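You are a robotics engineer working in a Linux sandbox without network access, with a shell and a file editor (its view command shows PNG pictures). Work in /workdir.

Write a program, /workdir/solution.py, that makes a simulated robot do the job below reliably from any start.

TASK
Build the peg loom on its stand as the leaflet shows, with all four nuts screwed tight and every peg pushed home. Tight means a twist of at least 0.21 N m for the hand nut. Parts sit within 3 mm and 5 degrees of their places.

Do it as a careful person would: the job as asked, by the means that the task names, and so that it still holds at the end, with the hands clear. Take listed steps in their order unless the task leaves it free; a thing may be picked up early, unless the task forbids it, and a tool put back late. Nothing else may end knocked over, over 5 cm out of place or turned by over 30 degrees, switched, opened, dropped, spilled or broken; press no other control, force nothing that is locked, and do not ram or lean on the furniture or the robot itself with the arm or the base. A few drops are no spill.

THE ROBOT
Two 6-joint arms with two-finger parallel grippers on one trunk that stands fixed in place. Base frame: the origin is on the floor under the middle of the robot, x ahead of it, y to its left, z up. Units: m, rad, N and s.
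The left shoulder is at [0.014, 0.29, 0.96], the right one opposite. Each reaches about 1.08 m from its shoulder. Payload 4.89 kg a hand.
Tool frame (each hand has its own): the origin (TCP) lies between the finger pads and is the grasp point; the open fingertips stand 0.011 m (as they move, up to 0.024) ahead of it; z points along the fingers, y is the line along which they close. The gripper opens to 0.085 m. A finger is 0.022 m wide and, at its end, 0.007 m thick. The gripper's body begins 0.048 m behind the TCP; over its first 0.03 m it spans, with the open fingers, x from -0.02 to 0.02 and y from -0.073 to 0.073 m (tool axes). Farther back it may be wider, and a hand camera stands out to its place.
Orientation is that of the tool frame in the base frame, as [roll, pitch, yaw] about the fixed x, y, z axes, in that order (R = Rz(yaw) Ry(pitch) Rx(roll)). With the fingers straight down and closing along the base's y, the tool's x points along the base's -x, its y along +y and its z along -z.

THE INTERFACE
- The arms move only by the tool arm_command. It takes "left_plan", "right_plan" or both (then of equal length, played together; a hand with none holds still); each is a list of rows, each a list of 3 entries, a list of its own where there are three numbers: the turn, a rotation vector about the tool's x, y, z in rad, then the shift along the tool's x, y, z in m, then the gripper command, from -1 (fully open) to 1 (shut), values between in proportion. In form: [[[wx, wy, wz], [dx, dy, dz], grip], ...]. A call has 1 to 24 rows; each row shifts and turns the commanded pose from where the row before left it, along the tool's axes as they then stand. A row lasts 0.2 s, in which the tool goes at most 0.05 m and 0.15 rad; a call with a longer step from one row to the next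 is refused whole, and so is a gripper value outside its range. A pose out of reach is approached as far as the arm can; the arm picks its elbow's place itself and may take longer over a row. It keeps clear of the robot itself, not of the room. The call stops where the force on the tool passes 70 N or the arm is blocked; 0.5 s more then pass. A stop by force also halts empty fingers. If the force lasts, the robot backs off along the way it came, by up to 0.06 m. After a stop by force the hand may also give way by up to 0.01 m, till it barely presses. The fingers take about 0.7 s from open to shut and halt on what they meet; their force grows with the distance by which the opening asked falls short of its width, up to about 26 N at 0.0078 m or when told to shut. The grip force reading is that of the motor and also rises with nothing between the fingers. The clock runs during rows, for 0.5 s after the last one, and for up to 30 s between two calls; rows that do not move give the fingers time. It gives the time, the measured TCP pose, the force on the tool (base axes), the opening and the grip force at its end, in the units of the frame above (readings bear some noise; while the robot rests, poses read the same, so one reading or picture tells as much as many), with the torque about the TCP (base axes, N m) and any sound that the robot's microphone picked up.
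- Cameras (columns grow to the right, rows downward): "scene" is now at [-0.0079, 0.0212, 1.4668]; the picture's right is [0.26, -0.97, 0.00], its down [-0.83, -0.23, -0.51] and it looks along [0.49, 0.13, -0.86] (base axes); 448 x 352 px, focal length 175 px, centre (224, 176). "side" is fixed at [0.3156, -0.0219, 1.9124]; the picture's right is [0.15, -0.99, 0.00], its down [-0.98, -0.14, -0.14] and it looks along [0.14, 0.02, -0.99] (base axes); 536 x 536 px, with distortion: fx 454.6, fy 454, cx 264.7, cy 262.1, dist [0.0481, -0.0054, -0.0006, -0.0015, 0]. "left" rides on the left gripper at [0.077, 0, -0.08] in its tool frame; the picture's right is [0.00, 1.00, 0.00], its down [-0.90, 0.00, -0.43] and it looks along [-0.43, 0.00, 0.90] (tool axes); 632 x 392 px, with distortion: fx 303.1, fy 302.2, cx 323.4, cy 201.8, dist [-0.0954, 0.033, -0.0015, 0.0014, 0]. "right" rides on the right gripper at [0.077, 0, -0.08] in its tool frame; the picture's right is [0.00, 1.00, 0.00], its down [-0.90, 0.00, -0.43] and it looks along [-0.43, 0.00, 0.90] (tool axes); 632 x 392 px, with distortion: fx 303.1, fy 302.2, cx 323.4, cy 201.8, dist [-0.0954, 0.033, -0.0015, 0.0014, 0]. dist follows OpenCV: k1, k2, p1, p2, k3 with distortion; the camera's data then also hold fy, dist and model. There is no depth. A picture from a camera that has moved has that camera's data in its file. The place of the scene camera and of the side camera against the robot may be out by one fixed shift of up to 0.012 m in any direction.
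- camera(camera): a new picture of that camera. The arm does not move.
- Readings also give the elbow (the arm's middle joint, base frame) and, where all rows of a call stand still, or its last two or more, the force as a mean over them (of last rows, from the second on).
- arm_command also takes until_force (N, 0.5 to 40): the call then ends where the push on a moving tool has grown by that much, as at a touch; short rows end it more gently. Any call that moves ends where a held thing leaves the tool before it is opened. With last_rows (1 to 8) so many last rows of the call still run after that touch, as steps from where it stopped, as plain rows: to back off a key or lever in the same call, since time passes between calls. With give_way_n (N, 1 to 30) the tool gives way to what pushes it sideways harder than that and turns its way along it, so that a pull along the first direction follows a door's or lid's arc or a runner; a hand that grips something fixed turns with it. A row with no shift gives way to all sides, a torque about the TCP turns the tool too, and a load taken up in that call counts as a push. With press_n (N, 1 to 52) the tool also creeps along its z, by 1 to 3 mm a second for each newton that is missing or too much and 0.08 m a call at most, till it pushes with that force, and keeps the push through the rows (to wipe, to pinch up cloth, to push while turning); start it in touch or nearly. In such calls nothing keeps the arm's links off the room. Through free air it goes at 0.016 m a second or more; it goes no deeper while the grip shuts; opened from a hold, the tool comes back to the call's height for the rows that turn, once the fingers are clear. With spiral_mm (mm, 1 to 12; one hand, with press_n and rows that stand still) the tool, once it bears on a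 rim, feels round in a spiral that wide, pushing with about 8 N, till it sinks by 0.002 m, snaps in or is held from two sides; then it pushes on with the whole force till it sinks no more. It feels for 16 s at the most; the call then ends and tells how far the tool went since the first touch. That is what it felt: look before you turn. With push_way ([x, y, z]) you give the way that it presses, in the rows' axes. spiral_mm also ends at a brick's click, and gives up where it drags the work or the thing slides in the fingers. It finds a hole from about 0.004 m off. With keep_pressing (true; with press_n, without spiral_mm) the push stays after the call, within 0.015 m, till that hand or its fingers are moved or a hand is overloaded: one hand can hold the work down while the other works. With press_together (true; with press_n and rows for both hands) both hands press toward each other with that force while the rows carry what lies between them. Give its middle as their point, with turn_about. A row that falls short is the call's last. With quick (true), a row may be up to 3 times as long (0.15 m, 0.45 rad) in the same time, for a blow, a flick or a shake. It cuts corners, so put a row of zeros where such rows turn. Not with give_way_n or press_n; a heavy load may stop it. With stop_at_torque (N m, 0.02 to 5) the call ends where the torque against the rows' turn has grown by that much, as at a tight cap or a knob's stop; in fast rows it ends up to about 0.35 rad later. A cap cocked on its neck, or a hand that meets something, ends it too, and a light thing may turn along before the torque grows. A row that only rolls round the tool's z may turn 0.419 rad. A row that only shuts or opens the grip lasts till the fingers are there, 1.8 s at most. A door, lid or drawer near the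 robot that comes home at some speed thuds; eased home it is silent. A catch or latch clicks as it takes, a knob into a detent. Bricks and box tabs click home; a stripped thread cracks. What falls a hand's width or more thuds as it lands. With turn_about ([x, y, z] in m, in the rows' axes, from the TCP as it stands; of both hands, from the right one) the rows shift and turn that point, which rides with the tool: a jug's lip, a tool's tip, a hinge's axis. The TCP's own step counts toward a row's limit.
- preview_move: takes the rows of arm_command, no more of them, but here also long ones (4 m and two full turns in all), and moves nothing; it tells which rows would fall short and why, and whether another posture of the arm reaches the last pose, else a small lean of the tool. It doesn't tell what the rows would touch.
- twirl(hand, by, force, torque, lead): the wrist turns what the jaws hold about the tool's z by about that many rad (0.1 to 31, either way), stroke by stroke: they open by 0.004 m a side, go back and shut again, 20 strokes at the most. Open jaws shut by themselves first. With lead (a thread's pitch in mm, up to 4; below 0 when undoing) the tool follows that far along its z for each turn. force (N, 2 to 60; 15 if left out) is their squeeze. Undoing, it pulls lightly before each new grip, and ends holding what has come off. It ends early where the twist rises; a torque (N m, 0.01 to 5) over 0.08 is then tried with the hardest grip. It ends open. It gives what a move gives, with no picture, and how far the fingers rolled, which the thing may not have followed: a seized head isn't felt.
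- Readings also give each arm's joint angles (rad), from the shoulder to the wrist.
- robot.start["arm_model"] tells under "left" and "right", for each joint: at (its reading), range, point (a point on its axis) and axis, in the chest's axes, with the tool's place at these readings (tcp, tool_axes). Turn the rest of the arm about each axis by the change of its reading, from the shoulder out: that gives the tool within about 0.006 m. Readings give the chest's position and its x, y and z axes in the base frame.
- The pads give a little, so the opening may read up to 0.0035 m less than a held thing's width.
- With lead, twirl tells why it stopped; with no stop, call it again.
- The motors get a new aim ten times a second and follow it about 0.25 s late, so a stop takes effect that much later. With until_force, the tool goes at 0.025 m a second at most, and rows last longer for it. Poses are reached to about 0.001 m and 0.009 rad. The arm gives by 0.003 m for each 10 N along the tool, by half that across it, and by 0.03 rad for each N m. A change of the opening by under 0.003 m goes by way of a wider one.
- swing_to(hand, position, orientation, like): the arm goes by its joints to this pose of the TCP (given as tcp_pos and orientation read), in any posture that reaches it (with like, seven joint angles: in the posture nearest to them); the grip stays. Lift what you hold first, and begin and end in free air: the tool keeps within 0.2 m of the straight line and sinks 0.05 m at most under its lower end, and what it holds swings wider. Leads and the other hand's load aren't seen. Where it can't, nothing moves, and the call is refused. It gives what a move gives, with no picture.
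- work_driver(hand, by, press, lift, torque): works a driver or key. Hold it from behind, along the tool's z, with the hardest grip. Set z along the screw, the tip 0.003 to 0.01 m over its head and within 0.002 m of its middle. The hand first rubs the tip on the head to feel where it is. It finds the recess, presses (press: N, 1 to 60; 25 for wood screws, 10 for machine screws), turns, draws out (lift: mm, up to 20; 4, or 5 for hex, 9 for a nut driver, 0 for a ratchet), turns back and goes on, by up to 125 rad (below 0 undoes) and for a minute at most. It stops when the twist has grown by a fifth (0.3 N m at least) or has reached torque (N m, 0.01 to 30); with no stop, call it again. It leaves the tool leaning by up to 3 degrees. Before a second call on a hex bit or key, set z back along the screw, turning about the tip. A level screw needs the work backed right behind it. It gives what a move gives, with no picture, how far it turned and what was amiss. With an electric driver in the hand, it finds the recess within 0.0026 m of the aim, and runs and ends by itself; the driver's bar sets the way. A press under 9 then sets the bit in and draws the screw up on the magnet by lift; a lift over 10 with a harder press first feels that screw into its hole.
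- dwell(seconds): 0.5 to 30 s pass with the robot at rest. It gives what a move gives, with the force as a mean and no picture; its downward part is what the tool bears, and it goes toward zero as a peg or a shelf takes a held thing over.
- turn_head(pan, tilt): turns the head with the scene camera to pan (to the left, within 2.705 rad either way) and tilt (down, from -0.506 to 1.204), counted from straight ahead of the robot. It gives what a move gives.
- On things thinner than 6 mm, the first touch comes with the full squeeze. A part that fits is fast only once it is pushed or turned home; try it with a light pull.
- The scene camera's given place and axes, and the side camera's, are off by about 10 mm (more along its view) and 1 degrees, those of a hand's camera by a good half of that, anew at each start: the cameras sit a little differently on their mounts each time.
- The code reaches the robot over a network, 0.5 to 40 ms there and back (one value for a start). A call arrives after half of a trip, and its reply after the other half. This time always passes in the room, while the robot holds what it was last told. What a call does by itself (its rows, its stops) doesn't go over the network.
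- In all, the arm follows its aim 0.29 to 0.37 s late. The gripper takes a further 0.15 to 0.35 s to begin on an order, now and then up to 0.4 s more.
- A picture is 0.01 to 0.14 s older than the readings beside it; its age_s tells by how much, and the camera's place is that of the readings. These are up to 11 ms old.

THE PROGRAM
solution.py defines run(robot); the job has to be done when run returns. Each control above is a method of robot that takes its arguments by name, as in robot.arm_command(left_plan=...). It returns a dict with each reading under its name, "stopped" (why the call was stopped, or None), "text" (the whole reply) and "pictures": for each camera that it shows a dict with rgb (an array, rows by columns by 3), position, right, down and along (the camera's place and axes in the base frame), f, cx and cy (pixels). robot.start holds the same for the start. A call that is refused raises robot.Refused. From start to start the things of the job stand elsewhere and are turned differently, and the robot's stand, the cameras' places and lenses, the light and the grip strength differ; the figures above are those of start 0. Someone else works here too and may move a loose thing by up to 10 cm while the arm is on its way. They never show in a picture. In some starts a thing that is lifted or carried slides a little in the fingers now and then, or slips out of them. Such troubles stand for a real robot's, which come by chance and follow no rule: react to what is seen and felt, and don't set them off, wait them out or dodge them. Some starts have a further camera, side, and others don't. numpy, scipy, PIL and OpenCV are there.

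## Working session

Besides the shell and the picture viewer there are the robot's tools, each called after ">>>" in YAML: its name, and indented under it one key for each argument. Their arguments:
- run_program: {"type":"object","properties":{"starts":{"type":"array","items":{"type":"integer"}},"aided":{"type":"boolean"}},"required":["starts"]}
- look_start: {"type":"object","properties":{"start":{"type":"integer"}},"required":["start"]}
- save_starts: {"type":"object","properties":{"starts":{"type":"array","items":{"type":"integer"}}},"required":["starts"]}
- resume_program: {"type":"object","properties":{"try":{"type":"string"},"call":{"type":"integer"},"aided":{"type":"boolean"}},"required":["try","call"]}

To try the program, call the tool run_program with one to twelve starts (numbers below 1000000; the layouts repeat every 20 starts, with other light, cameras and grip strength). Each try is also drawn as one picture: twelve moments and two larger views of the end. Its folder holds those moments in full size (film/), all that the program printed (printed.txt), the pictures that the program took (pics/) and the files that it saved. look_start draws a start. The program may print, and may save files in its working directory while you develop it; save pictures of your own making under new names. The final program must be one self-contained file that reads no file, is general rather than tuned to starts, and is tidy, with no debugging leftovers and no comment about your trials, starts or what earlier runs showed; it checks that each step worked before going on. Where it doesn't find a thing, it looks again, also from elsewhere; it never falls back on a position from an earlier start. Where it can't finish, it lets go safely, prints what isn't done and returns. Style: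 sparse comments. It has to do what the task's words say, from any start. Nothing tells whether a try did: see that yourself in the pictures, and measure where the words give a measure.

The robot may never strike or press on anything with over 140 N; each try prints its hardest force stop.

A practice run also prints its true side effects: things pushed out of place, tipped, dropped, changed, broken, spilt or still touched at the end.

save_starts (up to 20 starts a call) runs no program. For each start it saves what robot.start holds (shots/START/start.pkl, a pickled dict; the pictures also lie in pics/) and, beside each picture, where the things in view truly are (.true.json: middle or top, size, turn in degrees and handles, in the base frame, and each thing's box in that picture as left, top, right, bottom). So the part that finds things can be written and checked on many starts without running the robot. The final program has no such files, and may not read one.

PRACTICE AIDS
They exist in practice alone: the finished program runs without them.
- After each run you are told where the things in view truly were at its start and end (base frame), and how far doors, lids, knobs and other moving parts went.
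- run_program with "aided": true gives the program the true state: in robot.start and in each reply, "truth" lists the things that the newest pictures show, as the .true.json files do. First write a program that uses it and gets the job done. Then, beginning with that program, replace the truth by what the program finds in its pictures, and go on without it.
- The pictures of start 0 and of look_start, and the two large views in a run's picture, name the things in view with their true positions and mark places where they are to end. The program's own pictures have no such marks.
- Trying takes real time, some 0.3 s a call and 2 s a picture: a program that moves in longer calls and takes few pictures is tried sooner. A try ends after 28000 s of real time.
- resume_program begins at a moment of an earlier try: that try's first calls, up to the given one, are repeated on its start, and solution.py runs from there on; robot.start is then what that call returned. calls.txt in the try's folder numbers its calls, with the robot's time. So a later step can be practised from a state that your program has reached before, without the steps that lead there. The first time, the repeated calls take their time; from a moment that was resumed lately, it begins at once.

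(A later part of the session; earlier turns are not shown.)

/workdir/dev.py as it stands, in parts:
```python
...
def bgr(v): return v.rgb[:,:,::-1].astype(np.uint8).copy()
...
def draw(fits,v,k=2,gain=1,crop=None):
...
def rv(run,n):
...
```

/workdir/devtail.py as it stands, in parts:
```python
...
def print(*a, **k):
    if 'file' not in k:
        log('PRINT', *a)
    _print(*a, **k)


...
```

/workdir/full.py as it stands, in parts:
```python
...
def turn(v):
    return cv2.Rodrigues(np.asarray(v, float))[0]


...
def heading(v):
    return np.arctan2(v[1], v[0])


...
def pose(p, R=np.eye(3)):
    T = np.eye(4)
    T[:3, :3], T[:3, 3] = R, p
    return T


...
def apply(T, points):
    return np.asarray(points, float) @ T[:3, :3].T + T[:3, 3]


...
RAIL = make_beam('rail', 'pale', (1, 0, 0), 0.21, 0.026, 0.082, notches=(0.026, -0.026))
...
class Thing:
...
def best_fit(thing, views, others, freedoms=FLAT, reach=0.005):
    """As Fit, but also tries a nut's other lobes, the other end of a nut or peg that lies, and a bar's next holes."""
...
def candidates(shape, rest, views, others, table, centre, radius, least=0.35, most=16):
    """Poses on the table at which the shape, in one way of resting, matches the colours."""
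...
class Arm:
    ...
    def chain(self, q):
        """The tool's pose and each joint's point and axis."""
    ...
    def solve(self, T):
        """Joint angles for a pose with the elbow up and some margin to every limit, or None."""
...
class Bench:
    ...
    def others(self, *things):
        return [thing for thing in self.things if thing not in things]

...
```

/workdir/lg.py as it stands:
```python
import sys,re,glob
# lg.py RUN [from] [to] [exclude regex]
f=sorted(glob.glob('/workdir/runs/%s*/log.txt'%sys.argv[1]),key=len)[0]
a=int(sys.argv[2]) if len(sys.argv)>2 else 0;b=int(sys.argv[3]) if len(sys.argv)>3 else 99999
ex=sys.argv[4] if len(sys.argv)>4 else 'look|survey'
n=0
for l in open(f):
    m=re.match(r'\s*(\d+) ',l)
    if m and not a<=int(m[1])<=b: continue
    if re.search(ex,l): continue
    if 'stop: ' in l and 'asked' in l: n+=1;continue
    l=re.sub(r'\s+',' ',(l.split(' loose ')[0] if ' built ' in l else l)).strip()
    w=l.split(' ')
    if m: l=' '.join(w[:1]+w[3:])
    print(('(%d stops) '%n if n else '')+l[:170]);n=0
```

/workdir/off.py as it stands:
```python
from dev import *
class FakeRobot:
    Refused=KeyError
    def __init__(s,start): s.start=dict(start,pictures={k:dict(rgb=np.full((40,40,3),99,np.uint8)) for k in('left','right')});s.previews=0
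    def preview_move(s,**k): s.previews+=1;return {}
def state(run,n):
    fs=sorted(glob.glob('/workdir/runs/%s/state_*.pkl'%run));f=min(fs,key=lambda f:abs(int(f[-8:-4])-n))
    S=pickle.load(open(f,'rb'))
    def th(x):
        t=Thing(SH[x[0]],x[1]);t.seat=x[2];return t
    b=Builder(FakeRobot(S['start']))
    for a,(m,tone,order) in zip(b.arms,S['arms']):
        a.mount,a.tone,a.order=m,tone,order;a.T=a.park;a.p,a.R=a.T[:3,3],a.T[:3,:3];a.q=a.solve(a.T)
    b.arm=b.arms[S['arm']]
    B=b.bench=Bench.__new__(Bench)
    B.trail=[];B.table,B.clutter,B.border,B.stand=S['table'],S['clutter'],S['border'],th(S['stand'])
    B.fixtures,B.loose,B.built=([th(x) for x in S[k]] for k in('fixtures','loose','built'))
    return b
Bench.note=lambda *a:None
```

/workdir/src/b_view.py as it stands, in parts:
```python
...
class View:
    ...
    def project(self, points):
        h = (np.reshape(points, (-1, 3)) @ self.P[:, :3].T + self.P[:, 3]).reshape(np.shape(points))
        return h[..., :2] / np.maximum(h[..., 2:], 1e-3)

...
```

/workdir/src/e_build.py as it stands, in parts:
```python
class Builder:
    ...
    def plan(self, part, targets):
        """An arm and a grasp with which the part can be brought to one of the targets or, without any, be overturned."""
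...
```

View /workdir/runs/041_start164/film.png

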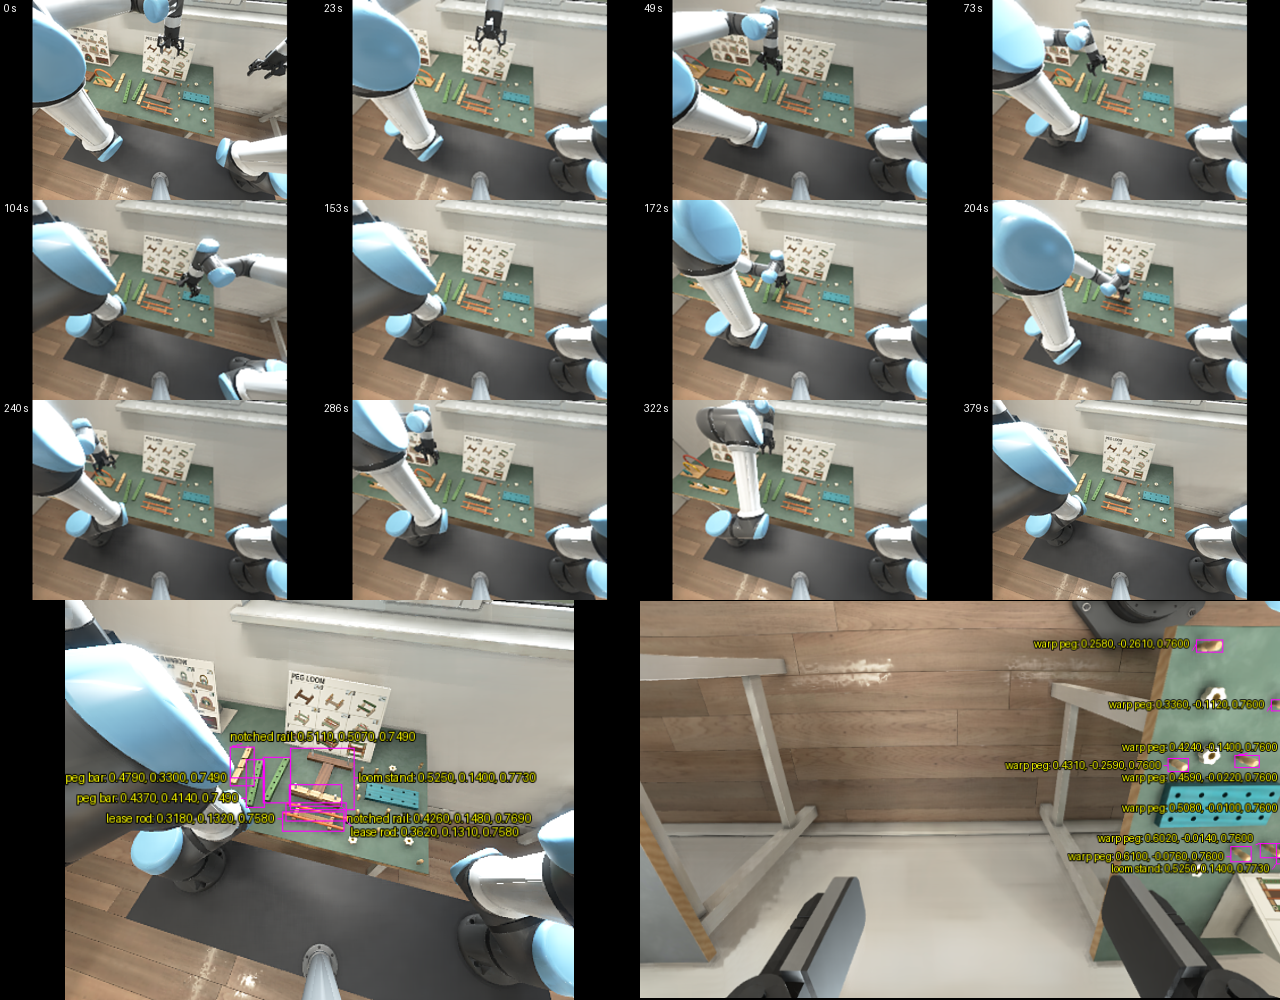

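```bash
cd /workdir && cat > t30.py <<'E'
from off import *
b=state('041_start164',103)
B=b.bench
print('stand',B.stand.p,heading(B.stand.T[:3,0]))
print('border',B.border[:,0].round(2).tolist())
for t in B.fixtures+B.loose: print(t.shape.name,t.p,t.T[:3,2],t.axis)
v,things,ld=rv('041_start164',103)
print([ (t['name'],t['centre'],t['yaw'],t['tilt']) for t in v.truth if 'rail' in t['name']] if v.truth else None)
part=[t for t in B.loose if t.shape is RAIL][0]
way=b.plan(part,[])
arm,g,w,s=way
T=part.T@g
print(arm.side,T)
q=arm.solve(T);print(q,arm.chain(q)[1])
U=T@pose((0.03,0,-0.15));q=arm.solve(U);print(U,q,arm.chain(q)[1])
print(apply(U,[[0,0,-0.36],[0,0,-0.14]]))
E
python t30.py
```

```text
stand [0.5255 0.1401 0.74  ] 1.4886743306754522
border [[0.9200000166893005, 0.8199999928474426], [0.9200000166893005, 0.8299999833106995], [0.9100000262260437, 0.8399999737739563], [0.25, 0.8399999737739563], [0.23999999463558197, 0.8199999928474426], [0.23000000417232513, 0.30000001192092896], [0.23000000417232513, -0.10999999940395355], [0.23999999463558197, -0.23999999463558197], [0.25, -0.2800000011920929], [0.25999999046325684, -0.28999999165534973], [0.8999999761581421, -0.28999999165534973], [0.9200000166893005, -0.2800000011920929], [0.9200000166893005, 0.7699999809265137]]
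block [ 0.5105 -0.1517  0.74  ] [0. 0. 1.] [0.0014 1.     0.    ]
leaflet [0.6819 0.164  0.74  ] [0. 0. 1.] [ 0.9988 -0.0484  0.    ]
leaflet [0.9259 0.552  0.74  ] [0. 0. 1.] [1. 0. 0.]
leaflet [ 0.7179 -0.296   0.74  ] [0. 0. 1.] [-0.0176 -0.9998  0.    ]
leaflet [ 0.9259 -0.136   0.74  ] [0. 0. 1.] [ 0.9999 -0.0109  0.    ]
rack [0.3394 0.1318 0.74  ] [0. 0. 1.] [0. 0. 1.]
bar [0.4376 0.415  0.749 ] [0. 0. 1.] [0.98   0.1992 0.    ]
bar [0.4791 0.3309 0.749 ] [0. 0. 1.] [-0.9991  0.043   0.    ]
rod [0.3616 0.131  0.758 ] [0. 0. 1.] [0.0366 0.9993 0.    ]
rod [0.3173 0.1326 0.758 ] [0. 0. 1.] [0.0376 0.9993 0.    ]
nut [ 0.6502 -0.1445  0.749 ] [0. 0. 1.] [0. 0. 1.]
nut [ 0.3266 -0.2236  0.749 ] [0. 0. 1.] [0. 0. 1.]
nut [ 0.4175 -0.2006  0.749 ] [0. 0. 1.] [0. 0. 1.]
nut [ 0.2826 -0.0288  0.749 ] [0. 0. 1.] [0. 0. 1.]
peg [ 0.4239 -0.1408  0.7595] [0. 0. 1.] [0. 0. 1.]
peg [ 0.393  -0.0276  0.7595] [0. 0. 1.] [0. 0. 1.]
peg [ 0.6031 -0.0145  0.7595] [0. 0. 1.] [0. 0. 1.]
peg [ 0.6107 -0.0759  0.7595] [0. 0. 1.] [0. 0. 1.]
peg [ 0.4596 -0.0226  0.7595] [0. 0. 1.] [0. 0. 1.]
peg [ 0.508  -0.0103  0.7595] [0. 0. 1.] [0. 0. 1.]
peg [ 0.3358 -0.1129  0.7595] [0. 0. 1.] [0. 0. 1.]
peg [ 0.6899 -0.2618  0.7595] [0. 0. 1.] [0. 0. 1.]
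peg [ 0.4309 -0.259   0.7595] [0. 0. 1.] [0. 0. 1.]
peg [ 0.258  -0.2595  0.7595] [0. 0. 1.] [0. 0. 1.]
rail [0.5106 0.5077 0.749 ] [ 0. -0. -1.] [0.9972 0.0748 0.    ]
[('notched rail', [0.426, 0.148, 0.769], -95.0, 0), ('notched rail', [0.511, 0.507, 0.749], 4.0, 0)]
left [[-0.5719 -0.0748 -0.8169  0.6074]
 [-0.0429  0.9972 -0.0613  0.515 ]
 [ 0.8192  0.     -0.5735  0.7648]
 [ 0.      0.      0.      1.    ]]
[-0.325   0.9795  1.1636  1.1981  1.7751  0.1456] [[0.0599 0.42   0.9601]
 [0.104  0.2892 0.9601]
 [0.3965 0.5261 1.1971]
 [0.7088 0.6313 0.9848]
 [0.7494 0.511  0.9848]
 [0.7232 0.5236 0.8464]]
[[-0.5719 -0.0748 -0.8169  0.7128]
 [-0.0429  0.9972 -0.0613  0.5229]
 [ 0.8192  0.     -0.5735  0.8754]
 [ 0.      0.      0.      1.    ]] [-0.2941  1.2119  0.3947  0.6581  1.75    0.1272] [[0.0599 0.42   0.9601]
 [0.1    0.2879 0.9601]
 [0.4428 0.5287 1.1094]
 [0.8177 0.6422 1.0954]
 [0.8546 0.5208 1.0954]
 [0.8286 0.5315 0.9568]]
[[1.0068 0.545  1.0819]
 [0.8271 0.5315 0.9557]]
```

```bash
cd /workdir && cat t8.py; cat > t31.py <<'E'
from dev import *
ims=[]
for n in (82,93,95,97,99,101,103):
    v,things,ld=rv('041_start164',n)
    c=v.project(np.array([[0.511,0.507,0.758]]))[0]
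    im=cv2.getRectSubPix(bgr(v),(260,260),tuple(map(float,c)))
    ims.append(cv2.resize(im,None,fx=1.6,fy=1.6,interpolation=cv2.INTER_CUBIC))
    print(n,c,[(t['centre'],t['yaw'],t['tilt']) for t in v.truth if 'rail' in t['name']])
ims.append(ims[0]*0)
cv2.imwrite('v/a.png',np.vstack([np.hstack(ims[:4]),np.hstack(ims[4:8])]))
E
python t31.py; python lg.py 041_start164 76 104 'xxxx' | cut -c1-200; sed -n 1,400p src/bb_fit.py
```

```text
from dev import *
ims=[]
for run,n in [a.split(':') for a in sys.argv[1:]]:
    n=min(views_of(run),key=lambda k:abs(k-int(n)))
    v,things,ld=rv(run,n)
    im=bgr(v)
    for t in things:
        if t.shape is LEAFLET: continue
        for s in t.shape.solids:
            c=apply(t.T,s.corners)
            if ((c-v.p)@v.T[:3,2]).min()>0.02: cv2.polylines(im,[cv2.convexHull(v.project(c).round().astype(np.int32))],True,(0,0,255) if t is ld else (255,0,0),1)
    cv2.putText(im,'%s %d'%(run,n),(5,15),0,0.5,(0,255,255))
    ims.append(im)
while len(ims)%2: ims.append(ims[0]*0)
cv2.imwrite('v/a.png',np.vstack([np.hstack(ims[i:i+2]) for i in range(0,len(ims),2)]))
82 [312.4429 194.3925] [([0.426, 0.148, 0.769], -95.0, 0), ([0.509, 0.514, 0.749], 6.0, 0)]
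93 [313.9346 201.5877] [([0.426, 0.148, 0.769], -95.0, 0), ([0.511, 0.507, 0.749], 4.0, 0)]
95 [261.3245 198.7185] [([0.426, 0.148, 0.769], -95.0, 0), ([0.511, 0.507, 0.749], 4.0, 0)]
97 [370.4527 211.4436] [([0.426, 0.148, 0.769], -95.0, 0), ([0.511, 0.507, 0.749], 4.0, 0)]
99 [667.9973  90.4176] [([0.426, 0.148, 0.769], -95.0, 0), ([0.511, 0.507, 0.749], 4.0, 0)]
101 [435.3441 423.6605] [([0.426, 0.148, 0.769], -95.0, 0), ([0.511, 0.507, 0.749], 4.0, 0)]
103 [ 385.411  -438.8201] [([0.426, 0.148, 0.769], -95.0, 0), ([0.511, 0.507, 0.749], 4.0, 0)]
80 look left 23
80 loom w0.71 q0.85 m0.50 n441 [-0.01 0.44 -0.48]
80 seated q0.97 m0.96 n218 [0.02 0.66 0. ]
80 install rail [ 0. -100.] built 1
80 take left rail at [509.57 514.59 748.99] slack 0.014
82 look left 24
88 width [26.1]
89 ! install the rail has slipped out
89 PRINT trying again: the rail has slipped out
89 free_hand
91 search
91 survey
93 look left 25
95 look left 26
97 look left 27
97 update
97 survey
99 look left 28
101 look left 29
103 look left 30
103 update
103 loom w0.73 q0.84 m0.68 n1641 [ 0.1 -0.01 -4.26]
103 install rail [ 0. -100.] built 1


FLAT, UPRIGHT, FREE = np.eye(6)[[0, 1, 5]], np.eye(6)[[0, 1, 2, 5]], np.eye(6)


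def nudged(T, twist):
    return pose(T[:3, 3] + twist[:3], turn(twist[3:]) @ T[:3, :3])


def outline(view, points, flat):
    """Evenly spaced points on the picture outline of a face or a convex solid, with the outward normals."""
    uv = view.project(points)
    ring = np.argsort(heading((uv - uv.mean(0)).T)) if flat else cv2.convexHull(uv.astype(np.float32), returnPoints=False)[:, 0]
    ring = np.r_[ring, ring[0]]
    sides = np.diff(uv[ring], axis=0)
    lengths = norm(sides, axis=1) + 1e-9
    ends = np.cumsum(lengths)
    count = int(np.clip(ends[-1] / 3, 14, 200))
    at = (np.arange(count) + 0.5) / count * ends[-1]
    i = np.searchsorted(ends, at)
    share = ((ends[i] - at) / lengths[i])[:, None]
    return points[ring[i]] * share + points[ring[i + 1]] * (1 - share), (sides[i] / lengths[i, None])[:, ::-1] * (1, -1)


class Edges:
    """The visible outlines of a thing in one view, matched to the edges of the picture within reach (m)."""

    def __init__(self, view, thing, cover, reach):
        self.view, self.bore = view, thing.shape is NUT and thing.T[2, 2] > 0.6
        pieces = [(np.zeros((0, 3)), np.zeros((0, 2)), np.zeros((0, 5)))]
        for solid in thing.shape.solids:
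            top = apply(thing.T, solid.corners)[:, 2].max()
            for points, contrast, facing, mark in solid.outlines:
                points = apply(thing.T, points)
                if facing is not None:
                    facing, sight = thing.T[:3, :3] @ facing, view.p - points.mean(0)
                    if facing @ sight < (0.25 if facing[2] > 0.6 else 0.5 if mark and len(points) > 4 else 1) * norm(sight):
                        continue
                if ((points - view.p) @ view.T[:3, 2]).min() > 0.02:
                    points, normals = outline(view, points, facing is not None and np.ptp(points @ facing) < 1e-6)
                    pieces.append((points, normals, np.tile([*contrast, top, mark], (len(points), 1))))
        points, normals, extra = map(np.concatenate, zip(*pieces))
        uv = view.project(points)
        if len(points):
            seen = view.sample(view.cover([thing], cover), uv, 9) < extra[:, 3] + 0.002
            on_edge = (np.abs(apply(inverse(thing.T), points)) > thing.shape.half - 1e-5).sum(1) > 1
            seen &= ~(on_edge & (extra[:, 4] > 0))
            points, normals, extra, uv = points[seen], normals[seen], extra[seen], uv[seen]
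        self.points, self.normals, self.mark = apply(inverse(thing.T), points), normals, extra[:, 4] > 0
        self.found, self.weight, self.hit = uv, np.zeros(len(uv)), np.zeros(len(uv), bool)
        if len(points):
            self.match(uv, extra[:, :3], view.K[0, 0] / norm(points - view.p, axis=1).mean(), reach)

    def match(self, uv, contrast, scale, reach):
        reach = int(np.clip(reach * scale, 2, 24) + 0.5)
        along = np.arange(-reach - 1, reach + 1.1, 0.5)
        line = uv[:, None] + self.normals[:, None] * along[:, None]
        rgb = self.view.sample(self.view.plain, line)
        signal = np.einsum('ntc,nc->nt', rgb, contrast)
        fall = (signal[:, :-4] - signal[:, 4:]) / (rgb[:, 2:-2].mean(2) + 0.5)
        inside = np.where(self.mark[:, None], 1, 1 - self.view.sample(self.view.mask('table'), line[:, 2:-2] - 2 * self.normals[:, None]))
        rows, offsets = np.arange(len(uv)), along[2:-2]
        best = np.argmax(fall * inside * np.exp(-0.5 * (offsets / reach) ** 2), axis=1)
        for _ in range(2):
            best = best.clip(1, len(offsets) - 2)
            slope = signal[:, :-4] - signal[:, 4:]
            before, peak, after = (slope[rows, best + k] for k in (-1, 0, 1))
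            offset = offsets[best] + np.clip(0.25 * (after - before) / np.maximum(2 * peak - before - after, 1e-6), -0.5, 0.5)
            best = best + (after > peak) - (before > peak)
        best = best.clip(0, len(offsets) - 1)
        self.weight = ramp(fall[rows, best], 0.025, 0.07) * inside[rows, best]
        if self.bore and self.mark.any():
            # The brass ring may look light or dark, so only the bore's middle counts, not its size.
            circle = np.c_[self.normals, np.ones(len(uv))][self.mark]
            offset[self.mark] -= np.clip(np.linalg.lstsq(circle, offset[self.mark], rcond=None)[0][2], -0.0012 * scale, 0.0012 * scale)
        self.found = uv + self.normals * offset[:, None]
        self.hit = (self.weight > 0.3) & (np.abs(offset) < 0.7 + 0.0004 * scale)

    def offsets(self, T):
        return ((self.view.project(apply(T, self.points)) - self.found) * self.normals).sum(1)

    def misfit(self, T):
        return self.offsets(T) * self.weight * (1 + self.mark)


class Fit:
    """Moves a thing along the given freedoms until its outlines lie on the edges of the views."""

    def __init__(self, thing, views, others, freedoms=FLAT, reach=0.005):
        self.shape, self.T = thing.shape, thing.T
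        covers = [view.cover(others) for view in views]
        for width in [w for w in (0.012, 0.008, 0.005, 0.003, 0.002, 0.0015) if w <= reach] if len(freedoms) else []:
            edges, start = [Edges(view, self, cover, width) for view, cover in zip(views, covers)], self.T
            scale = freedoms / np.repeat([1000, 1000 * norm(self.shape.half)], 3)
            misfit = lambda x: np.concatenate([e.misfit(nudged(start, x @ scale)) for e in edges] + [0.1 * x])
            step = least_squares(misfit, np.zeros(len(scale)), loss='soft_l1' if width > 0.003 else 'cauchy', f_scale=0.6, xtol=1e-3, ftol=1e-4).x
            self.T = nudged(start, step @ scale)
        self.edges = [Edges(view, self, cover, 0.002) for view, cover in zip(views, covers)]
        hit, mark = (np.concatenate([getattr(e, name) for e in self.edges]) for name in ('hit', 'mark'))
        self.count = len(hit)
        self.quality = hit[~mark].sum() / ((~mark).sum() + 5)
        self.marks = (hit[mark].sum() + 2) / (mark.sum() + 4)
        self.score = (hit - 0.5) @ (1 + 2 * mark) / (len(hit) + 20)
        self.p = self.T[:3, 3]
        on_side = self.shape in (RAIL, BAR) and abs(self.T[2, 2]) < 0.5
        self.good = self.quality > (0.55 if self.shape.long else 0.4) and (self.marks > 0.35 or on_side and self.quality > 0.75)

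    def weakest(self):
        """The share of matching edges for the shift or turn on the table that has the least of them."""
        moves = [nudged(self.T, twist) for twist in FLAT / np.repeat([1000, 1000 * norm(self.shape.half)], 3)]
        J = np.concatenate([np.array([e.offsets(T) - e.offsets(self.T) for T in moves]).T for e in self.edges])
        hit = np.concatenate([e.hit for e in self.edges])
        return np.linalg.eigvals(np.linalg.solve(J.T @ J + 10 * np.eye(3), J[hit].T @ J[hit])).real.min()


def best_fit(thing, views, others, freedoms=FLAT, reach=0.005):
    """As Fit, but also tries a nut's other lobes, the other end of a nut or peg that lies, and a bar's next holes."""
    standing = abs(thing.T[2, 2]) > 0.5
    angles = (0, FACET) if thing.shape is NUT and standing else (0, np.pi) if thing.shape in (NUT, PEG) and not standing else (0,)
    fits = [Fit(Thing(thing.shape, spun(thing.T, a)), views, others, freedoms, reach) for a in angles]
    if thing.shape is BAR and fits[0].marks < 0.85:
        fits += [Fit(Thing(BAR, fits[0].T @ pose(x * X)), views, others, freedoms, 0.005) for x in PEG_HOLES[1::2]]
    return max(fits, key=lambda fit: fit.score + 0.03 * (fit is fits[0] and thing.shape is BAR))


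class Map:
    """What the views show at one height, on a square grid around a centre."""

    def __init__(self, views, centre, half, pitch, z, others=(), floor=0.0):
        steps = np.arange(-int(half / pitch), int(half / pitch) + 1) * pitch
        self.points = np.stack([*np.meshgrid(centre[0] + steps, centre[1] + steps), np.full((len(steps),) * 2, z)], -1).astype(np.float32)
        self.views, self.uv = views, [view.project(self.points).astype(np.float32) for view in views]
        self.valid = np.array([view.sample(view.cover(others), uv, 9) < floor + 0.003 for view, uv in zip(views, self.uv)])
        self.seen = self.valid.any(0)

    def layers(self, colour):
        return (view.sample(view.mask(colour), uv) * valid for view, uv, valid in zip(self.views, self.uv, self.valid))

    def most(self, colour):
        return functools.reduce(np.maximum, self.layers(colour))

    def mean(self, colour):
        return np.float32(sum(self.layers(colour)) / np.maximum(self.valid.sum(0), 1))


def template(shape, T, pitch):
    """The shape's foot and a ring around it, as two kernels."""
    n = int((norm(shape.half[:2] if T[2, 2] > 0.9 else shape.half) + 0.014) / pitch) + 1
    foot, whole = np.zeros((2, 2 * n + 1, 2 * n + 1), np.uint8)
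    for solid in shape.solids:
        cloud = apply(T, solid.cloud)
        for image, points in ((foot, cloud[cloud[:, 2] < 0.05]), (whole, cloud)):
            if len(points):
                cv2.fillConvexPoly(image, cv2.convexHull(((points[:, :2] / pitch + n) * 16).astype(np.int32)), 1, shift=4)
    away = lambda image: cv2.distanceTransform(1 - image, cv2.DIST_L2, 3) * pitch
    foot = cv2.erode(foot, np.ones((3, 3))) if min(shape.half[:2]) > 3 * pitch else foot
    ring = (away(foot) < 0.008 + 2 * pitch) & (away(whole) > 0.002)
    return np.float32(foot / foot.sum()), np.float32(ring / ring.sum())


def candidates(shape, rest, views, others, table, centre, radius, least=0.35, most=16):
    """Poses on the table at which the shape, in one way of resting, matches the colours."""
    extent = np.abs(apply(rest, shape.cloud)).max(0)
    pitch = 0.004 if min(shape.half[:2]) > 0.01 and shape is not NUT else 0.002 if shape is PEG else 0.003
    level = 0 if shape is LEAFLET else max(rest[2, 3], 0.006 if rest[2, 3] else 0.01)
    area = Map(views, centre, radius + max(extent[:2]), pitch, table + level, others, table)
    bare = np.maximum(area.most('table'), area.most('teal') * (shape is not BLOCK))
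    inside, outside = (area.mean(shape.colour) * (1 - bare) - 0.5) * area.seen, (bare - 0.5) * area.seen
    period = 2 * np.pi if shape is LEAFLET else np.pi
    yaws = [0.0] if shape in (NUT, PEG) and abs(rest[2, 2]) > 0.9 else np.arange(0, period, min(2 * pitch / max(extent[:2]), 0.26))
    best, angle = np.full(bare.shape, -1.0), np.zeros(bare.shape)
    for yaw in yaws:
        foot, ring = template(shape, pose(0 * X, turn(yaw * Z)) @ rest, pitch)
        score = sum(cv2.filter2D(np.float32(image), -1, kernel, borderType=cv2.BORDER_CONSTANT) for image, kernel in ((inside, foot), (outside, ring)))
        angle[score > best] = yaw
        best = np.maximum(best, score)
    peaks = np.argwhere((best > least) & (best == ndimage.maximum_filter(best, 2 * int(0.012 / pitch) + 1)))
    peaks = sorted(map(tuple, peaks), key=lambda i: -best[i])[:most]
    return [(best[i], pose([*area.points[i][:2], table], turn(angle[i] * Z)) @ rest) for i in peaks]


def calibrate(arm, views, things, landmarks, table):
    """Finds how the camera sits on the hand, with the landmarks' poses; gives the table's height and the misfit."""
    for reach in (0.012, 0.005, 0.002):
        matches = []
        for view, (i, thing) in itertools.product(views, enumerate(landmarks)):
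            if view.shows(thing) > 0.4:
                fit = Fit(thing, [view], [t for t in things if t is not thing], UPRIGHT if reach > 0.005 else FLAT, reach)
                if fit.quality > 0.55 and fit.count > 60:
                    matches.append((i, fit.edges[0]))
        if len({id(edges.view) for _, edges in matches}) < 4:
            raise Trouble(f'the {arm.side} camera saw too little to be calibrated')

        def unpack(x):
            for view in views:
                view.remount(x[:6])
            return [nudged(thing.T, twist @ FLAT + x[6] * np.eye(6)[2]) for thing, twist in zip(landmarks, x[7:].reshape(-1, 3))]

        def misfit(x):
            poses = unpack(x)
            return np.concatenate([edges.misfit(poses[i]) for i, edges in matches] + [30 * x])

        start = np.r_[arm.mount, np.zeros(1 + 3 * len(landmarks))]
        result = least_squares(misfit, start, loss='soft_l1' if reach > 0.005 else 'cauchy', f_scale=0.6, x_scale='jac', ftol=1e-4)
        for thing, T in zip(landmarks, unpack(result.x)):
            thing.T = T
        arm.mount, table = result.x[:6], table + result.x[6]
        for view in views:
            view.blank_fingers()
    return table, np.median(np.abs(result.fun))


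def find(shape, views, others, table, centre, radius, most):
    """Verified poses of a shape on the table, the best first."""
    fits = []
    for rest in shape.rests:
        for _, T in candidates(shape, rest, views, others, table, centre, radius, most=most):
            thing = Thing(shape, T)
            near = sorted((v for v in views if v.shows(thing) > 0.5), key=lambda v: norm(v.p - thing.p))[:5]
            if near and shape is ROD:
                thing.T = Fit(thing, near, others, UPRIGHT).T
                thing.T[2, 3] = table + (0.018 if thing.p[2] > table + 0.012 else 0.006)
            if near:
                fits.append(best_fit(thing, near, others))
    kept = []
    for fit in sorted(fits, key=lambda f: -f.score):
        if fit.good and all(not overlap(fit, other) for other in kept):
            kept.append(fit)
    return kept


def colour_volume(shape, views, others, cells, table, allowed):
    """How much the views agree that each cell has a part's colour, where neither a known thing nor the room accounts for it."""
    votes, count = 0, 0
    for view in views:
        uv, mask = view.project(cells), np.max([view.mask(colour) for colour in HUES[shape]], axis=0)
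        alike = [t for t in others if t.shape is RACK and shape is not ROD or view.sample(mask, view.project(t.cloud)).mean() > 0.25 * view.shows(t)]
        pixels = np.stack(np.meshgrid(*(np.arange(2, n, 4) for n in view.size)), -1)
        room = np.float32(~allowed(view.onto(pixels, table).reshape(-1, 3))).reshape(pixels.shape[:2])
        known = view.cover(alike)
        if shape is NUT:
            # Wood may look as pale as a nut, but it has no bore.
            known = np.where(view.by_bore(table + 0.03), view.cover([t for t in alike if t.shape not in (STAND, RAIL)]), known)
        known = cv2.dilate(known + cv2.resize(room, view.size), np.ones((5, 5)))
        match, fresh = view.sample(mask, uv), view.sample(known, uv) == 0
        visible = view.sample(view.cover(others), uv, 9) < cells[..., 2] + 0.003
        votes, count = votes + visible * (match * fresh - 1.5 * (1 - match)), count + visible
    return np.float32(votes / np.maximum(count, 2.5))


def best_line(volume, length):
    """The stretch of that length on which a volume is highest, as its mean, middle and direction, all in cells."""
    rng, sure = np.random.default_rng(0), np.argwhere(volume > max(0.5 * volume.max(), 0.2))
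    if not len(sure):
        return 0, 0 * X, X
    first, second = sure[rng.integers(len(sure), size=(2, 4000))]
    middle, way = first + 0.0, np.where(norm(second - first, axis=1)[:, None] < length, second - first, 0) + rng.normal(0, 0.5, first.shape)
    for spread in (0, 2, 1, 0.5, 0.3):
        way = way / norm(way[:, :2], axis=1)[:, None]
        way[:, 2] = way[:, 2].clip(-0.5, 0.5)
        way = way / norm(way, axis=1)[:, None]
        points = middle[:, None] + way[:, None] * np.linspace(-0.5, 0.5, 25)[:, None] * length
        means = ndimage.map_coordinates(volume, points.T, order=1, cval=-1).mean(0) - 0.1 * np.abs(way[:, 2])
        best = np.argsort(-means)[:40]
        result = means[best[0]], middle[best[0]], way[best[0]]
        middle, way = np.tile(middle[best], (40, 1)), np.tile(way[best], (40, 1))
        middle = middle + rng.normal(0, spread or 1, middle.shape) + way * rng.normal(0, length * (spread or 3) / 15, (len(way), 1))
        way = way + rng.normal(0, 2 * (spread or 1) / length, way.shape)
    return result


def peg_votes(view, cover, seams, middles, axes, reach):
    """For each pose of a peg, how many points on its outline show an edge of its own, and how many could."""
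    unit = lambda v: v / (norm(v, axis=-1)[..., None] + 1e-9)
    sight, axes = unit(middles - view.p)[:, None], axes[:, None]
    side = unit(np.cross(axes, sight))
    ahead, (along, radius, end) = np.cross(sight, side), PEG_RIM.T[..., None]
    rim = middles[:, None] + along * axes + radius * side + 0.0045 * end * ahead * np.abs((axes * sight).sum(2))[..., None]
    inner, on, outer, beyond = (view.project(rim + k * reach * (np.sign(radius) * side + end * ahead)) for k in (-1, 0, 1, 3))
    a, b, c = (np.log(view.sample(view.plain, uv, 1) + 0.05) for uv in (inner, outer, beyond))
    visible, tan = view.sample(cover, inner, 9) < rim[..., 2] + 0.003, view.sample(view.mask('tan'), inner)
    edge, known = tan * ramp(np.minimum(norm(a - b, axis=2), norm(a - 2 * b + c, axis=2)), 0.06, 0.22), view.sample(seams, on)
    return (visible * (edge * (1 - known) - 0.5 * (1 - tan))).sum(1), (visible * (1 - edge * known)).sum(1)


def best_peg(views, others, table, hints):
    """The pose of a peg, on the loom's wood or at one of the hints, whose outline the views show best, and how well."""
    rng, layers = np.random.default_rng(0), [(view, view.cover(others), view.seams(others)) for view in views]
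    axes = rng.normal(0, 1, (120000, 3)) * rng.choice([(1, 1, 0), (1, 1, 0), (1, 1, 0.7), (0, 0, 1)], 120000)
    axes /= norm(axes, axis=1)[:, None]
    wood = np.concatenate([thing.cloud for thing in others if thing.shape in (STAND, RAIL)])
    middles = rng.choice(wood, len(axes)) + rng.uniform(-0.008, 0.008, axes.shape) * (1, 1, 0) + np.outer(0.0065 + 0.013 * np.abs(axes[:, 2]), Z)
    if len(hints):
        middles[::4] = rng.choice(hints, len(axes) // 4) + rng.normal(0, 0.002, axes[::4].shape)
    for keep, spread in ((600, 0.002), (300, 0.0015), (100, 0.001), (50, 0.0007), (50, 0.0004), (1, 0)):
        core = (middles[:, None] + axes[:, None] * [[-0.015], [-0.005], [0.013]]).reshape(-1, 3)
        room = np.min([gaps(thing.T, thing.shape.boxes, core) for thing in others if thing.shape is not LEAFLET] + [core[:, 2] - table], axis=0)
        resting = np.abs((room.reshape(-1, 3) - (0.0039, 0.0065, 0.006)).min(1) - 0.0005) < 0.0025
        middles, axes = middles[resting][:32000], axes[resting][:32000]
        votes, count = np.sum([peg_votes(*layer, middles, axes, max(spread, 0.0012)) for layer in layers], axis=0)
        scores = votes / (count + len(PEG_RIM))
        best = np.tile(np.argsort(-scores)[:keep], 6000 // keep)
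        middles = middles[best] + rng.normal(0, spread, (6000, 3)) + axes[best] * rng.normal(0, 2 * spread, (6000, 1))
        axes = axes[best] * np.where(rng.random((6000, 1)) < 100 * spread, -1, 1) + rng.normal(0, 80 * spread, (6000, 3))
        axes /= norm(axes, axis=1)[:, None]
    return pose(middles[0], turn(swing(Z, axes[0]))), scores.max()


def find_astray(shape, views, others, table, centre, allowed):
    """A part that lies on or against other things, and how sure that is."""
    pitch, radius = (0.004, 0.28) if shape.long else (0.003, 0.18)
    steps = np.arange(-radius, radius, pitch)
    cells = np.stack(np.meshgrid(centre[0] + steps, centre[1] + steps, table + np.arange(0.001, 0.1, pitch), indexing='ij'), -1)
    volume = colour_volume(shape, views, others, cells, table, allowed)
    volume[~allowed(cells[:, :, 0].reshape(-1, 3)).reshape(volume.shape[:2])] = -0.1
    support = cKDTree(np.concatenate([thing.cloud for thing in others if thing.shape is not LEAFLET]))
    high = (cells[..., 2] > table + 0.035) & (volume > 0) & (not shape.long)
    volume[high] *= support.query(cells[high])[0] < 0.035
    volume = ndimage.gaussian_filter(volume, 0.3 * shape.half.min() / pitch, mode='nearest')
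    if shape is PEG:
        T, score = best_peg(views, others, table, cells[volume > 0.25])
        sure = score + 0.08 + 0.25 * volume[norm(cells - T[:3, 3], axis=3) < 0.005].max(initial=0)
        return Thing(PEG, T, True) if sure > 0.3 else None, sure
    if shape is NUT:
        volume = ndimage.gaussian_filter(np.maximum(volume, -0.3), 0.005 / pitch, mode='constant')
        mean, middle = volume.max(), np.array(np.unravel_index(volume.argmax(), volume.shape))
        turns = [turn(yaw * Z) @ turn(tilt * X) for tilt in np.arange(5) * np.pi / 4 for yaw in ((0, 2.1, -2.1) if 0 < tilt < 3 else (0,))]
    else:
        mean, middle, way = best_line(volume, 1.8 * shape.half.max() / pitch)
        turns = [turn(heading(way) * Z) @ turn(-np.arcsin(way[2]) * Y) @ rest[:3, :3] for rest in shape.rests]
    if mean < 0.15:
        return None, 0
    rough = [Thing(shape, pose(cells[0, 0, 0] + pitch * middle, R)) for R in turns]
    near = sorted(views, key=lambda view: norm(view.p - rough[0].p) - view.shows(rough[0]))[:5]
    fit = max((best_fit(thing, near, others, FREE, 0.008) for thing in rough), key=lambda f: f.score)
    return Thing(shape, fit.T if fit.good else rough[0].T, True), mean + 0.5 * fit.good


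def overlap(a, b):
    inside = np.abs(apply(inverse(a.T) @ b.T, b.shape.cloud)) < a.shape.half + 0.001
    return inside.all(1).mean() > 0.1
```

View /workdir/v/a.png

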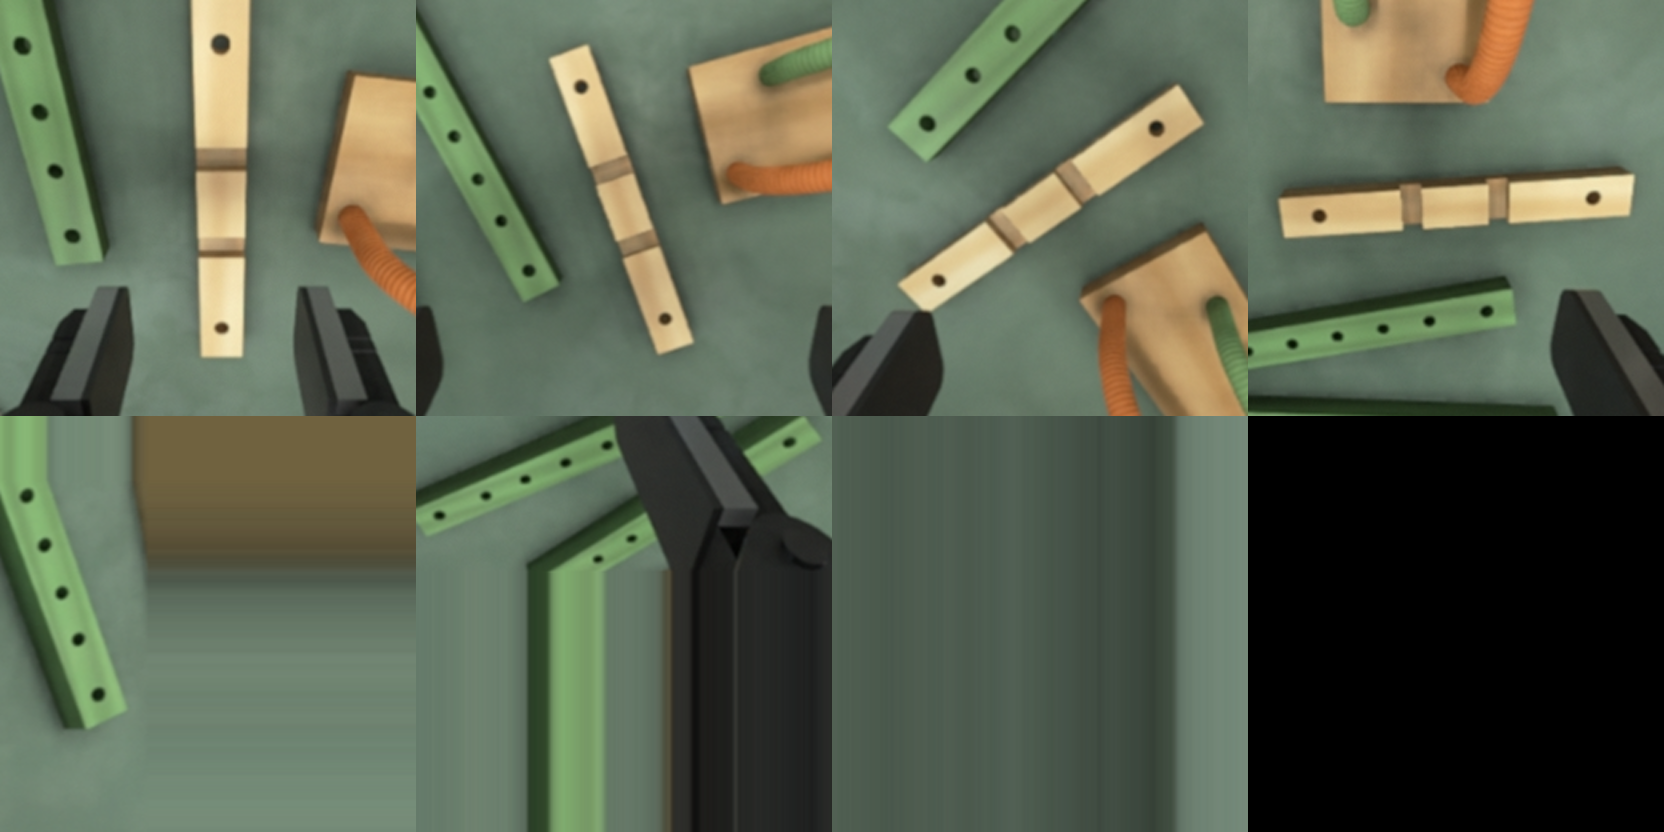

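```bash
cd /workdir && cat src/b_view.py; cat > t32.py <<'E'
from off import *
b=state('041_start164',103);B=b.bench
part=[t for t in B.loose if t.shape is RAIL][0]
V=[rv('041_start164',n)[0] for n in (93,95,97)]
ims=[]
for R in (np.eye(3),turn(np.pi*X)):
    f=best_fit(Thing(RAIL,part.T@pose(0*X,R)),V,B.others(part))
    print(f.T[2,2],f.p,f.quality,f.marks,f.score,f.count,f.good)
    ims.append(np.hstack([draw([f],v,3,1,520) for v in V]))
cv2.imwrite('v/a.png',np.vstack(ims))
for rest in RAIL.rests:
    for s,T in candidates(RAIL,rest,V,B.others(part),B.table,part.p,0.28,most=6):
        f=best_fit(Thing(RAIL,T),V,B.others(part));print(rest[2,2].round(),s,T[:3,3],heading(T[:3,0]),f.p,f.quality,f.marks,f.score,f.good)
E
python t32.py
```

```text
COLOURS = {
    'table': lambda red, blue, light: ramp(np.hypot(red, blue), 0.09, 0.05),
    'warm': lambda red, blue, light: ramp(red, 0.05, 0.11) * ramp(red - blue, -0.08, -0.02),
    'pale': lambda red, blue, light: ramp(red, 0.04, 0.09) * ramp(light * np.exp(-red), 0.65, 0.95),
    'green': lambda red, blue, light: ramp(blue, -0.05, -0.11) * ramp(red, 0.08, 0.02),
    'tan': lambda red, blue, light: ramp(red - blue, 0.2, 0.3) * ramp(red, 0.06, 0.12) * ramp(red + blue, 0.24, 0.17),
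    'pine': lambda red, blue, light: ramp(red, 0.05, 0.1) * ramp(red + blue, 0.26, 0.19),
    'ivory': lambda red, blue, light: ramp(red, 0.05, 0.1) * ramp(red - blue, 0.38, 0.26) * ramp(light, 0.7, 1),
    'brass': lambda red, blue, light: ramp(red, 0.12, 0.2) * ramp(red + blue, -0.1, -0.25),
    'orange': lambda red, blue, light: ramp(red, 0.2, 0.3) * ramp(0.4 * red - blue, 0.36, 0.44),
    'teal': lambda red, blue, light: ramp(red - blue, -0.15, -0.3),
}


def table_tone(rgb):
    """The table's colour for a camera: the greenest of those that fill a good part of its picture."""
    soft = cv2.GaussianBlur(np.float32(rgb), (0, 0), 0.8)[::4, ::4] + 6
    hue = np.log(soft[..., ::2] / soft[..., 1:2])[soft[..., 1] > 40]
    counts, red, blue = np.histogram2d(*hue.T, bins=60, range=[(-0.6, 0.6)] * 2)
    share = ndimage.uniform_filter(counts, 3)
    i, j = min(np.argwhere((share == ndimage.maximum_filter(share, 5)) & (share > 0.15 * share.max())), key=sum)
    return np.array([red[i], blue[j]]) + 0.01


class View:
    """One picture of a hand camera, freed of distortion, with the hand's pose when it was taken."""

    def __init__(self, picture, arm):
        self.arm, self.hand, self.width = arm, arm.T, arm.width
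        u, _, vt = np.linalg.svd(np.array([picture[k] for k in ('right', 'down', 'along')]).T)
        self.given = pose(picture['position'], u @ vt)
        self.K = np.array([[picture['f'], 0, picture['cx']], [0, picture.get('fy', picture['f']), picture['cy']], [0, 0, 1]])
        rgb = np.ascontiguousarray(picture['rgb'], np.float32)
        self.size = rgb.shape[1::-1]
        maps = cv2.initUndistortRectifyMap(self.K, np.array(picture.get('dist', np.zeros(5)), float), None, self.K, self.size, cv2.CV_32FC1)
        self.remount(arm.mount)
        self.blank_fingers()
        self.balance(cv2.remap(rgb, *maps, cv2.INTER_CUBIC, borderMode=cv2.BORDER_REPLICATE).clip(0, 255))

    def blank_fingers(self):
        self.blind = np.full(self.size[::-1], 9, np.uint8)
        self.blind[3:-3, 3:-3] = 0
        for low, high in hand_boxes(self.width)[:8]:
            self.paint(self.blind, apply(self.hand, grid(*zip(low, high))), 9, 5 if self.arm.mount.any() else 25)

    def balance(self, rgb):
        """Refers the colours to that of the table close by."""
        soft = cv2.GaussianBlur(rgb, (0, 0), 0.8) + 6
        hue = np.log(soft[..., ::2] / soft[..., 1:2])
        usable = (self.blind == 0) & (soft[..., 1] > 40)
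        for width in (0.06, 0.04, 0.025):
            weight = np.exp(-0.5 * ((hue[::4, ::4] - self.arm.tone) ** 2).sum(2) / width ** 2) * usable[::4, ::4]
            if weight.mean() > 0.05:
                self.arm.tone = (hue[::4, ::4] * weight[..., None]).sum((0, 1)) / weight.sum()
        table = np.float32(usable & (norm(hue - self.arm.tone, axis=2) < 0.05))[::4, ::4]
        level = np.median(soft[::4, ::4, 1][table > 0]) if table.any() else 128
        mean = np.float32(level * np.exp([self.arm.tone[0], 0, self.arm.tone[1]]))
        blur = lambda image: cv2.GaussianBlur(image, (0, 0), 7)
        local = (blur(soft[::4, ::4] * table[..., None]) + 0.02 * mean) / (blur(table)[..., None] + 0.02)
        # Wood that is overexposed turns white; it gets back some of its red.
        self.plain = soft / mean
        self.plain[..., 0] *= 1 + 0.25 * ramp(soft.min(2), 190, 250)
        red, light, blue = np.moveaxis(soft / cv2.resize(local, self.size), 2, 0)
        red, blue = np.log(red / light), np.log(blue / light)
        red = np.where(soft[..., 0] > 256, np.maximum(red, np.maximum(blue, 0.12)), red)
        self.masks = {colour: np.uint8(255 * rule(red, blue, light) + 0.5) for colour, rule in COLOURS.items()}

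    def mask(self, colour):
        """How much each pixel looks like a colour, from 0 to 1."""
        return self.masks[colour] / np.float32(255)

    def by_bore(self, z):
        """The pixels within a nut's radius of a hole in something pale at that height."""
        pale = self.mask('ivory') > 0.5
        bores = ndimage.binary_opening(ndimage.binary_fill_holes(pale) & ~pale, iterations=2)
        return bores.any() & (ndimage.distance_transform_edt(~bores) < NUT.half[0] * self.K[0, 0] / (self.p[2] - z))

    def paint(self, image, corners, value, rim):
        corners = corners[(corners - self.p) @ self.T[:3, 2] > 0.004]
        if len(corners):
            hull = cv2.convexHull(self.project(corners).round().clip(-20000, 20000).astype(np.int32))
            cv2.fillConvexPoly(image, hull, value)
            cv2.polylines(image, [hull], True, value, rim)

    def cover(self, things, image=None):
        """For each pixel, the top of the highest known solid on or next to it."""
        layer = np.zeros(self.blind.shape, np.float32)
        for corners in sorted((apply(t.T, s.corners) for t in things for s in t.shape.solids), key=lambda c: c[:, 2].max()):
            self.paint(layer, corners, corners[:, 2].max(), 4)
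        return np.maximum(layer, self.blind if image is None else image)

    def seams(self, things):
        """Where the known things have their edges; small ones count as a whole."""
        image = np.float32(self.cover([thing for thing in things if thing.shape in (PEG, NUT, RACK)]) > 0)
        for corners in (apply(t.T, s.corners) for t in things for s in t.shape.solids if t.shape is not LEAFLET):
            for points in (corners, corners[corners[:, 2] > corners[:, 2].max() - 1e-4]):
                cv2.polylines(image, [cv2.convexHull(self.project(points).round().clip(-20000, 20000).astype(np.int32))], True, 1, 2)
        return image

    def remount(self, mount):
        self.T = self.given @ pose(mount[:3], turn(mount[3:]))
        self.p = self.T[:3, 3]
        self.P = self.K @ inverse(self.T)[:3]

    def project(self, points):
        h = (np.reshape(points, (-1, 3)) @ self.P[:, :3].T + self.P[:, 3]).reshape(np.shape(points))
        return h[..., :2] / np.maximum(h[..., 2:], 1e-3)

    def shows(self, thing):
        return np.mean(self.sample(self.blind, self.project(thing.cloud[::7]), 9) == 0)

    def onto(self, uv, z):
        """Where the rays of these pixels meet the height z."""
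        uv = np.asarray(uv, float)
        rays = np.concatenate([uv, np.ones(uv.shape[:-1] + (1,))], -1) @ np.linalg.inv(self.P[:, :3]).T
        return self.p + rays * (z - self.p[2]) / np.minimum(rays[..., 2:], -1e-3)

    @staticmethod
    def sample(image, uv, outside=0):
        flat = uv.reshape(-1, uv.shape[-2], 2).astype(np.float32)
        return cv2.remap(image, flat, None, cv2.INTER_LINEAR, borderValue=outside).reshape(uv.shape[:-1] + image.shape[2:])

-1.0 [0.5106 0.5077 0.749 ] 0.9331896551724138 0.9772727272727273 0.5852575488454707 543 True
1.0 [0.5107 0.5077 0.749 ] 0.9310344827586207 0.9842105263157894 0.7195488721804512 645 True
1.0 0.869118869304657 [0.5106 0.5077 0.749 ] 0.0761904761904762 [0.5107 0.5077 0.749 ] 0.9310344827586207 0.9842105263157894 0.7195488721804512 True
1.0 0.4077156186103821 [0.7866 0.3637 0.749 ] 0.0 [0.7818 0.3676 0.749 ] 0.5818181818181818 0.1 -0.19767441860465115 False
1.0 0.3590545952320099 [0.4546 0.4157 0.749 ] 0.2285714285714286 [0.4556 0.4175 0.749 ] 0.5010799136069114 0.34054054054054056 -0.12974203338391502 False
0.0 0.5699158906936646 [0.5106 0.5077 0.753 ] 0.0761904761904762 [0.5092 0.5073 0.753 ] 0.14847161572052403 0.421875 -0.325515947467167 False
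0.0 0.36330050230026245 [0.7546 0.3677 0.753 ] 3.047619047619048 [0.7543 0.3646 0.753 ] 0.0 0.1111111111111111 -0.5434782608695652 False
0.0 0.35162192583084106 [0.7226 0.3717 0.753 ] 3.047619047619048 [0.7222 0.3673 0.753 ] 0.0 0.2 -0.4672131147540984 False
0.0 0.5699158906936646 [0.5106 0.5077 0.753 ] 0.0761904761904762 [0.5088 0.5103 0.753 ] 0.15250544662309368 0.328125 -0.35580524344569286 False
0.0 0.36330050230026245 [0.7546 0.3677 0.753 ] 3.047619047619048 [0.7546 0.3697 0.753 ] 0.0 0.13333333333333333 -0.510989010989011 False
0.0 0.35162192583084106 [0.7226 0.3717 0.753 ] 3.047619047619048 [0.7222 0.3673 0.753 ] 0.0 0.5 -0.41379310344827586 False
-1.0 0.869118869304657 [0.5106 0.5077 0.749 ] 0.0761904761904762 [0.5106 0.5077 0.749 ] 0.9331896551724138 0.9772727272727273 0.5852575488454707 True
-1.0 0.4077156186103821 [0.7866 0.3637 0.749 ] 0.0 [0.7866 0.3673 0.749 ] 0.6 0.5 0.11428571428571428 True
-1.0 0.3590545952320099 [0.4546 0.4157 0.749 ] 0.2285714285714286 [0.4555 0.4175 0.749 ] 0.5140388768898488 0.7974683544303798 0.1437613019891501 False
```

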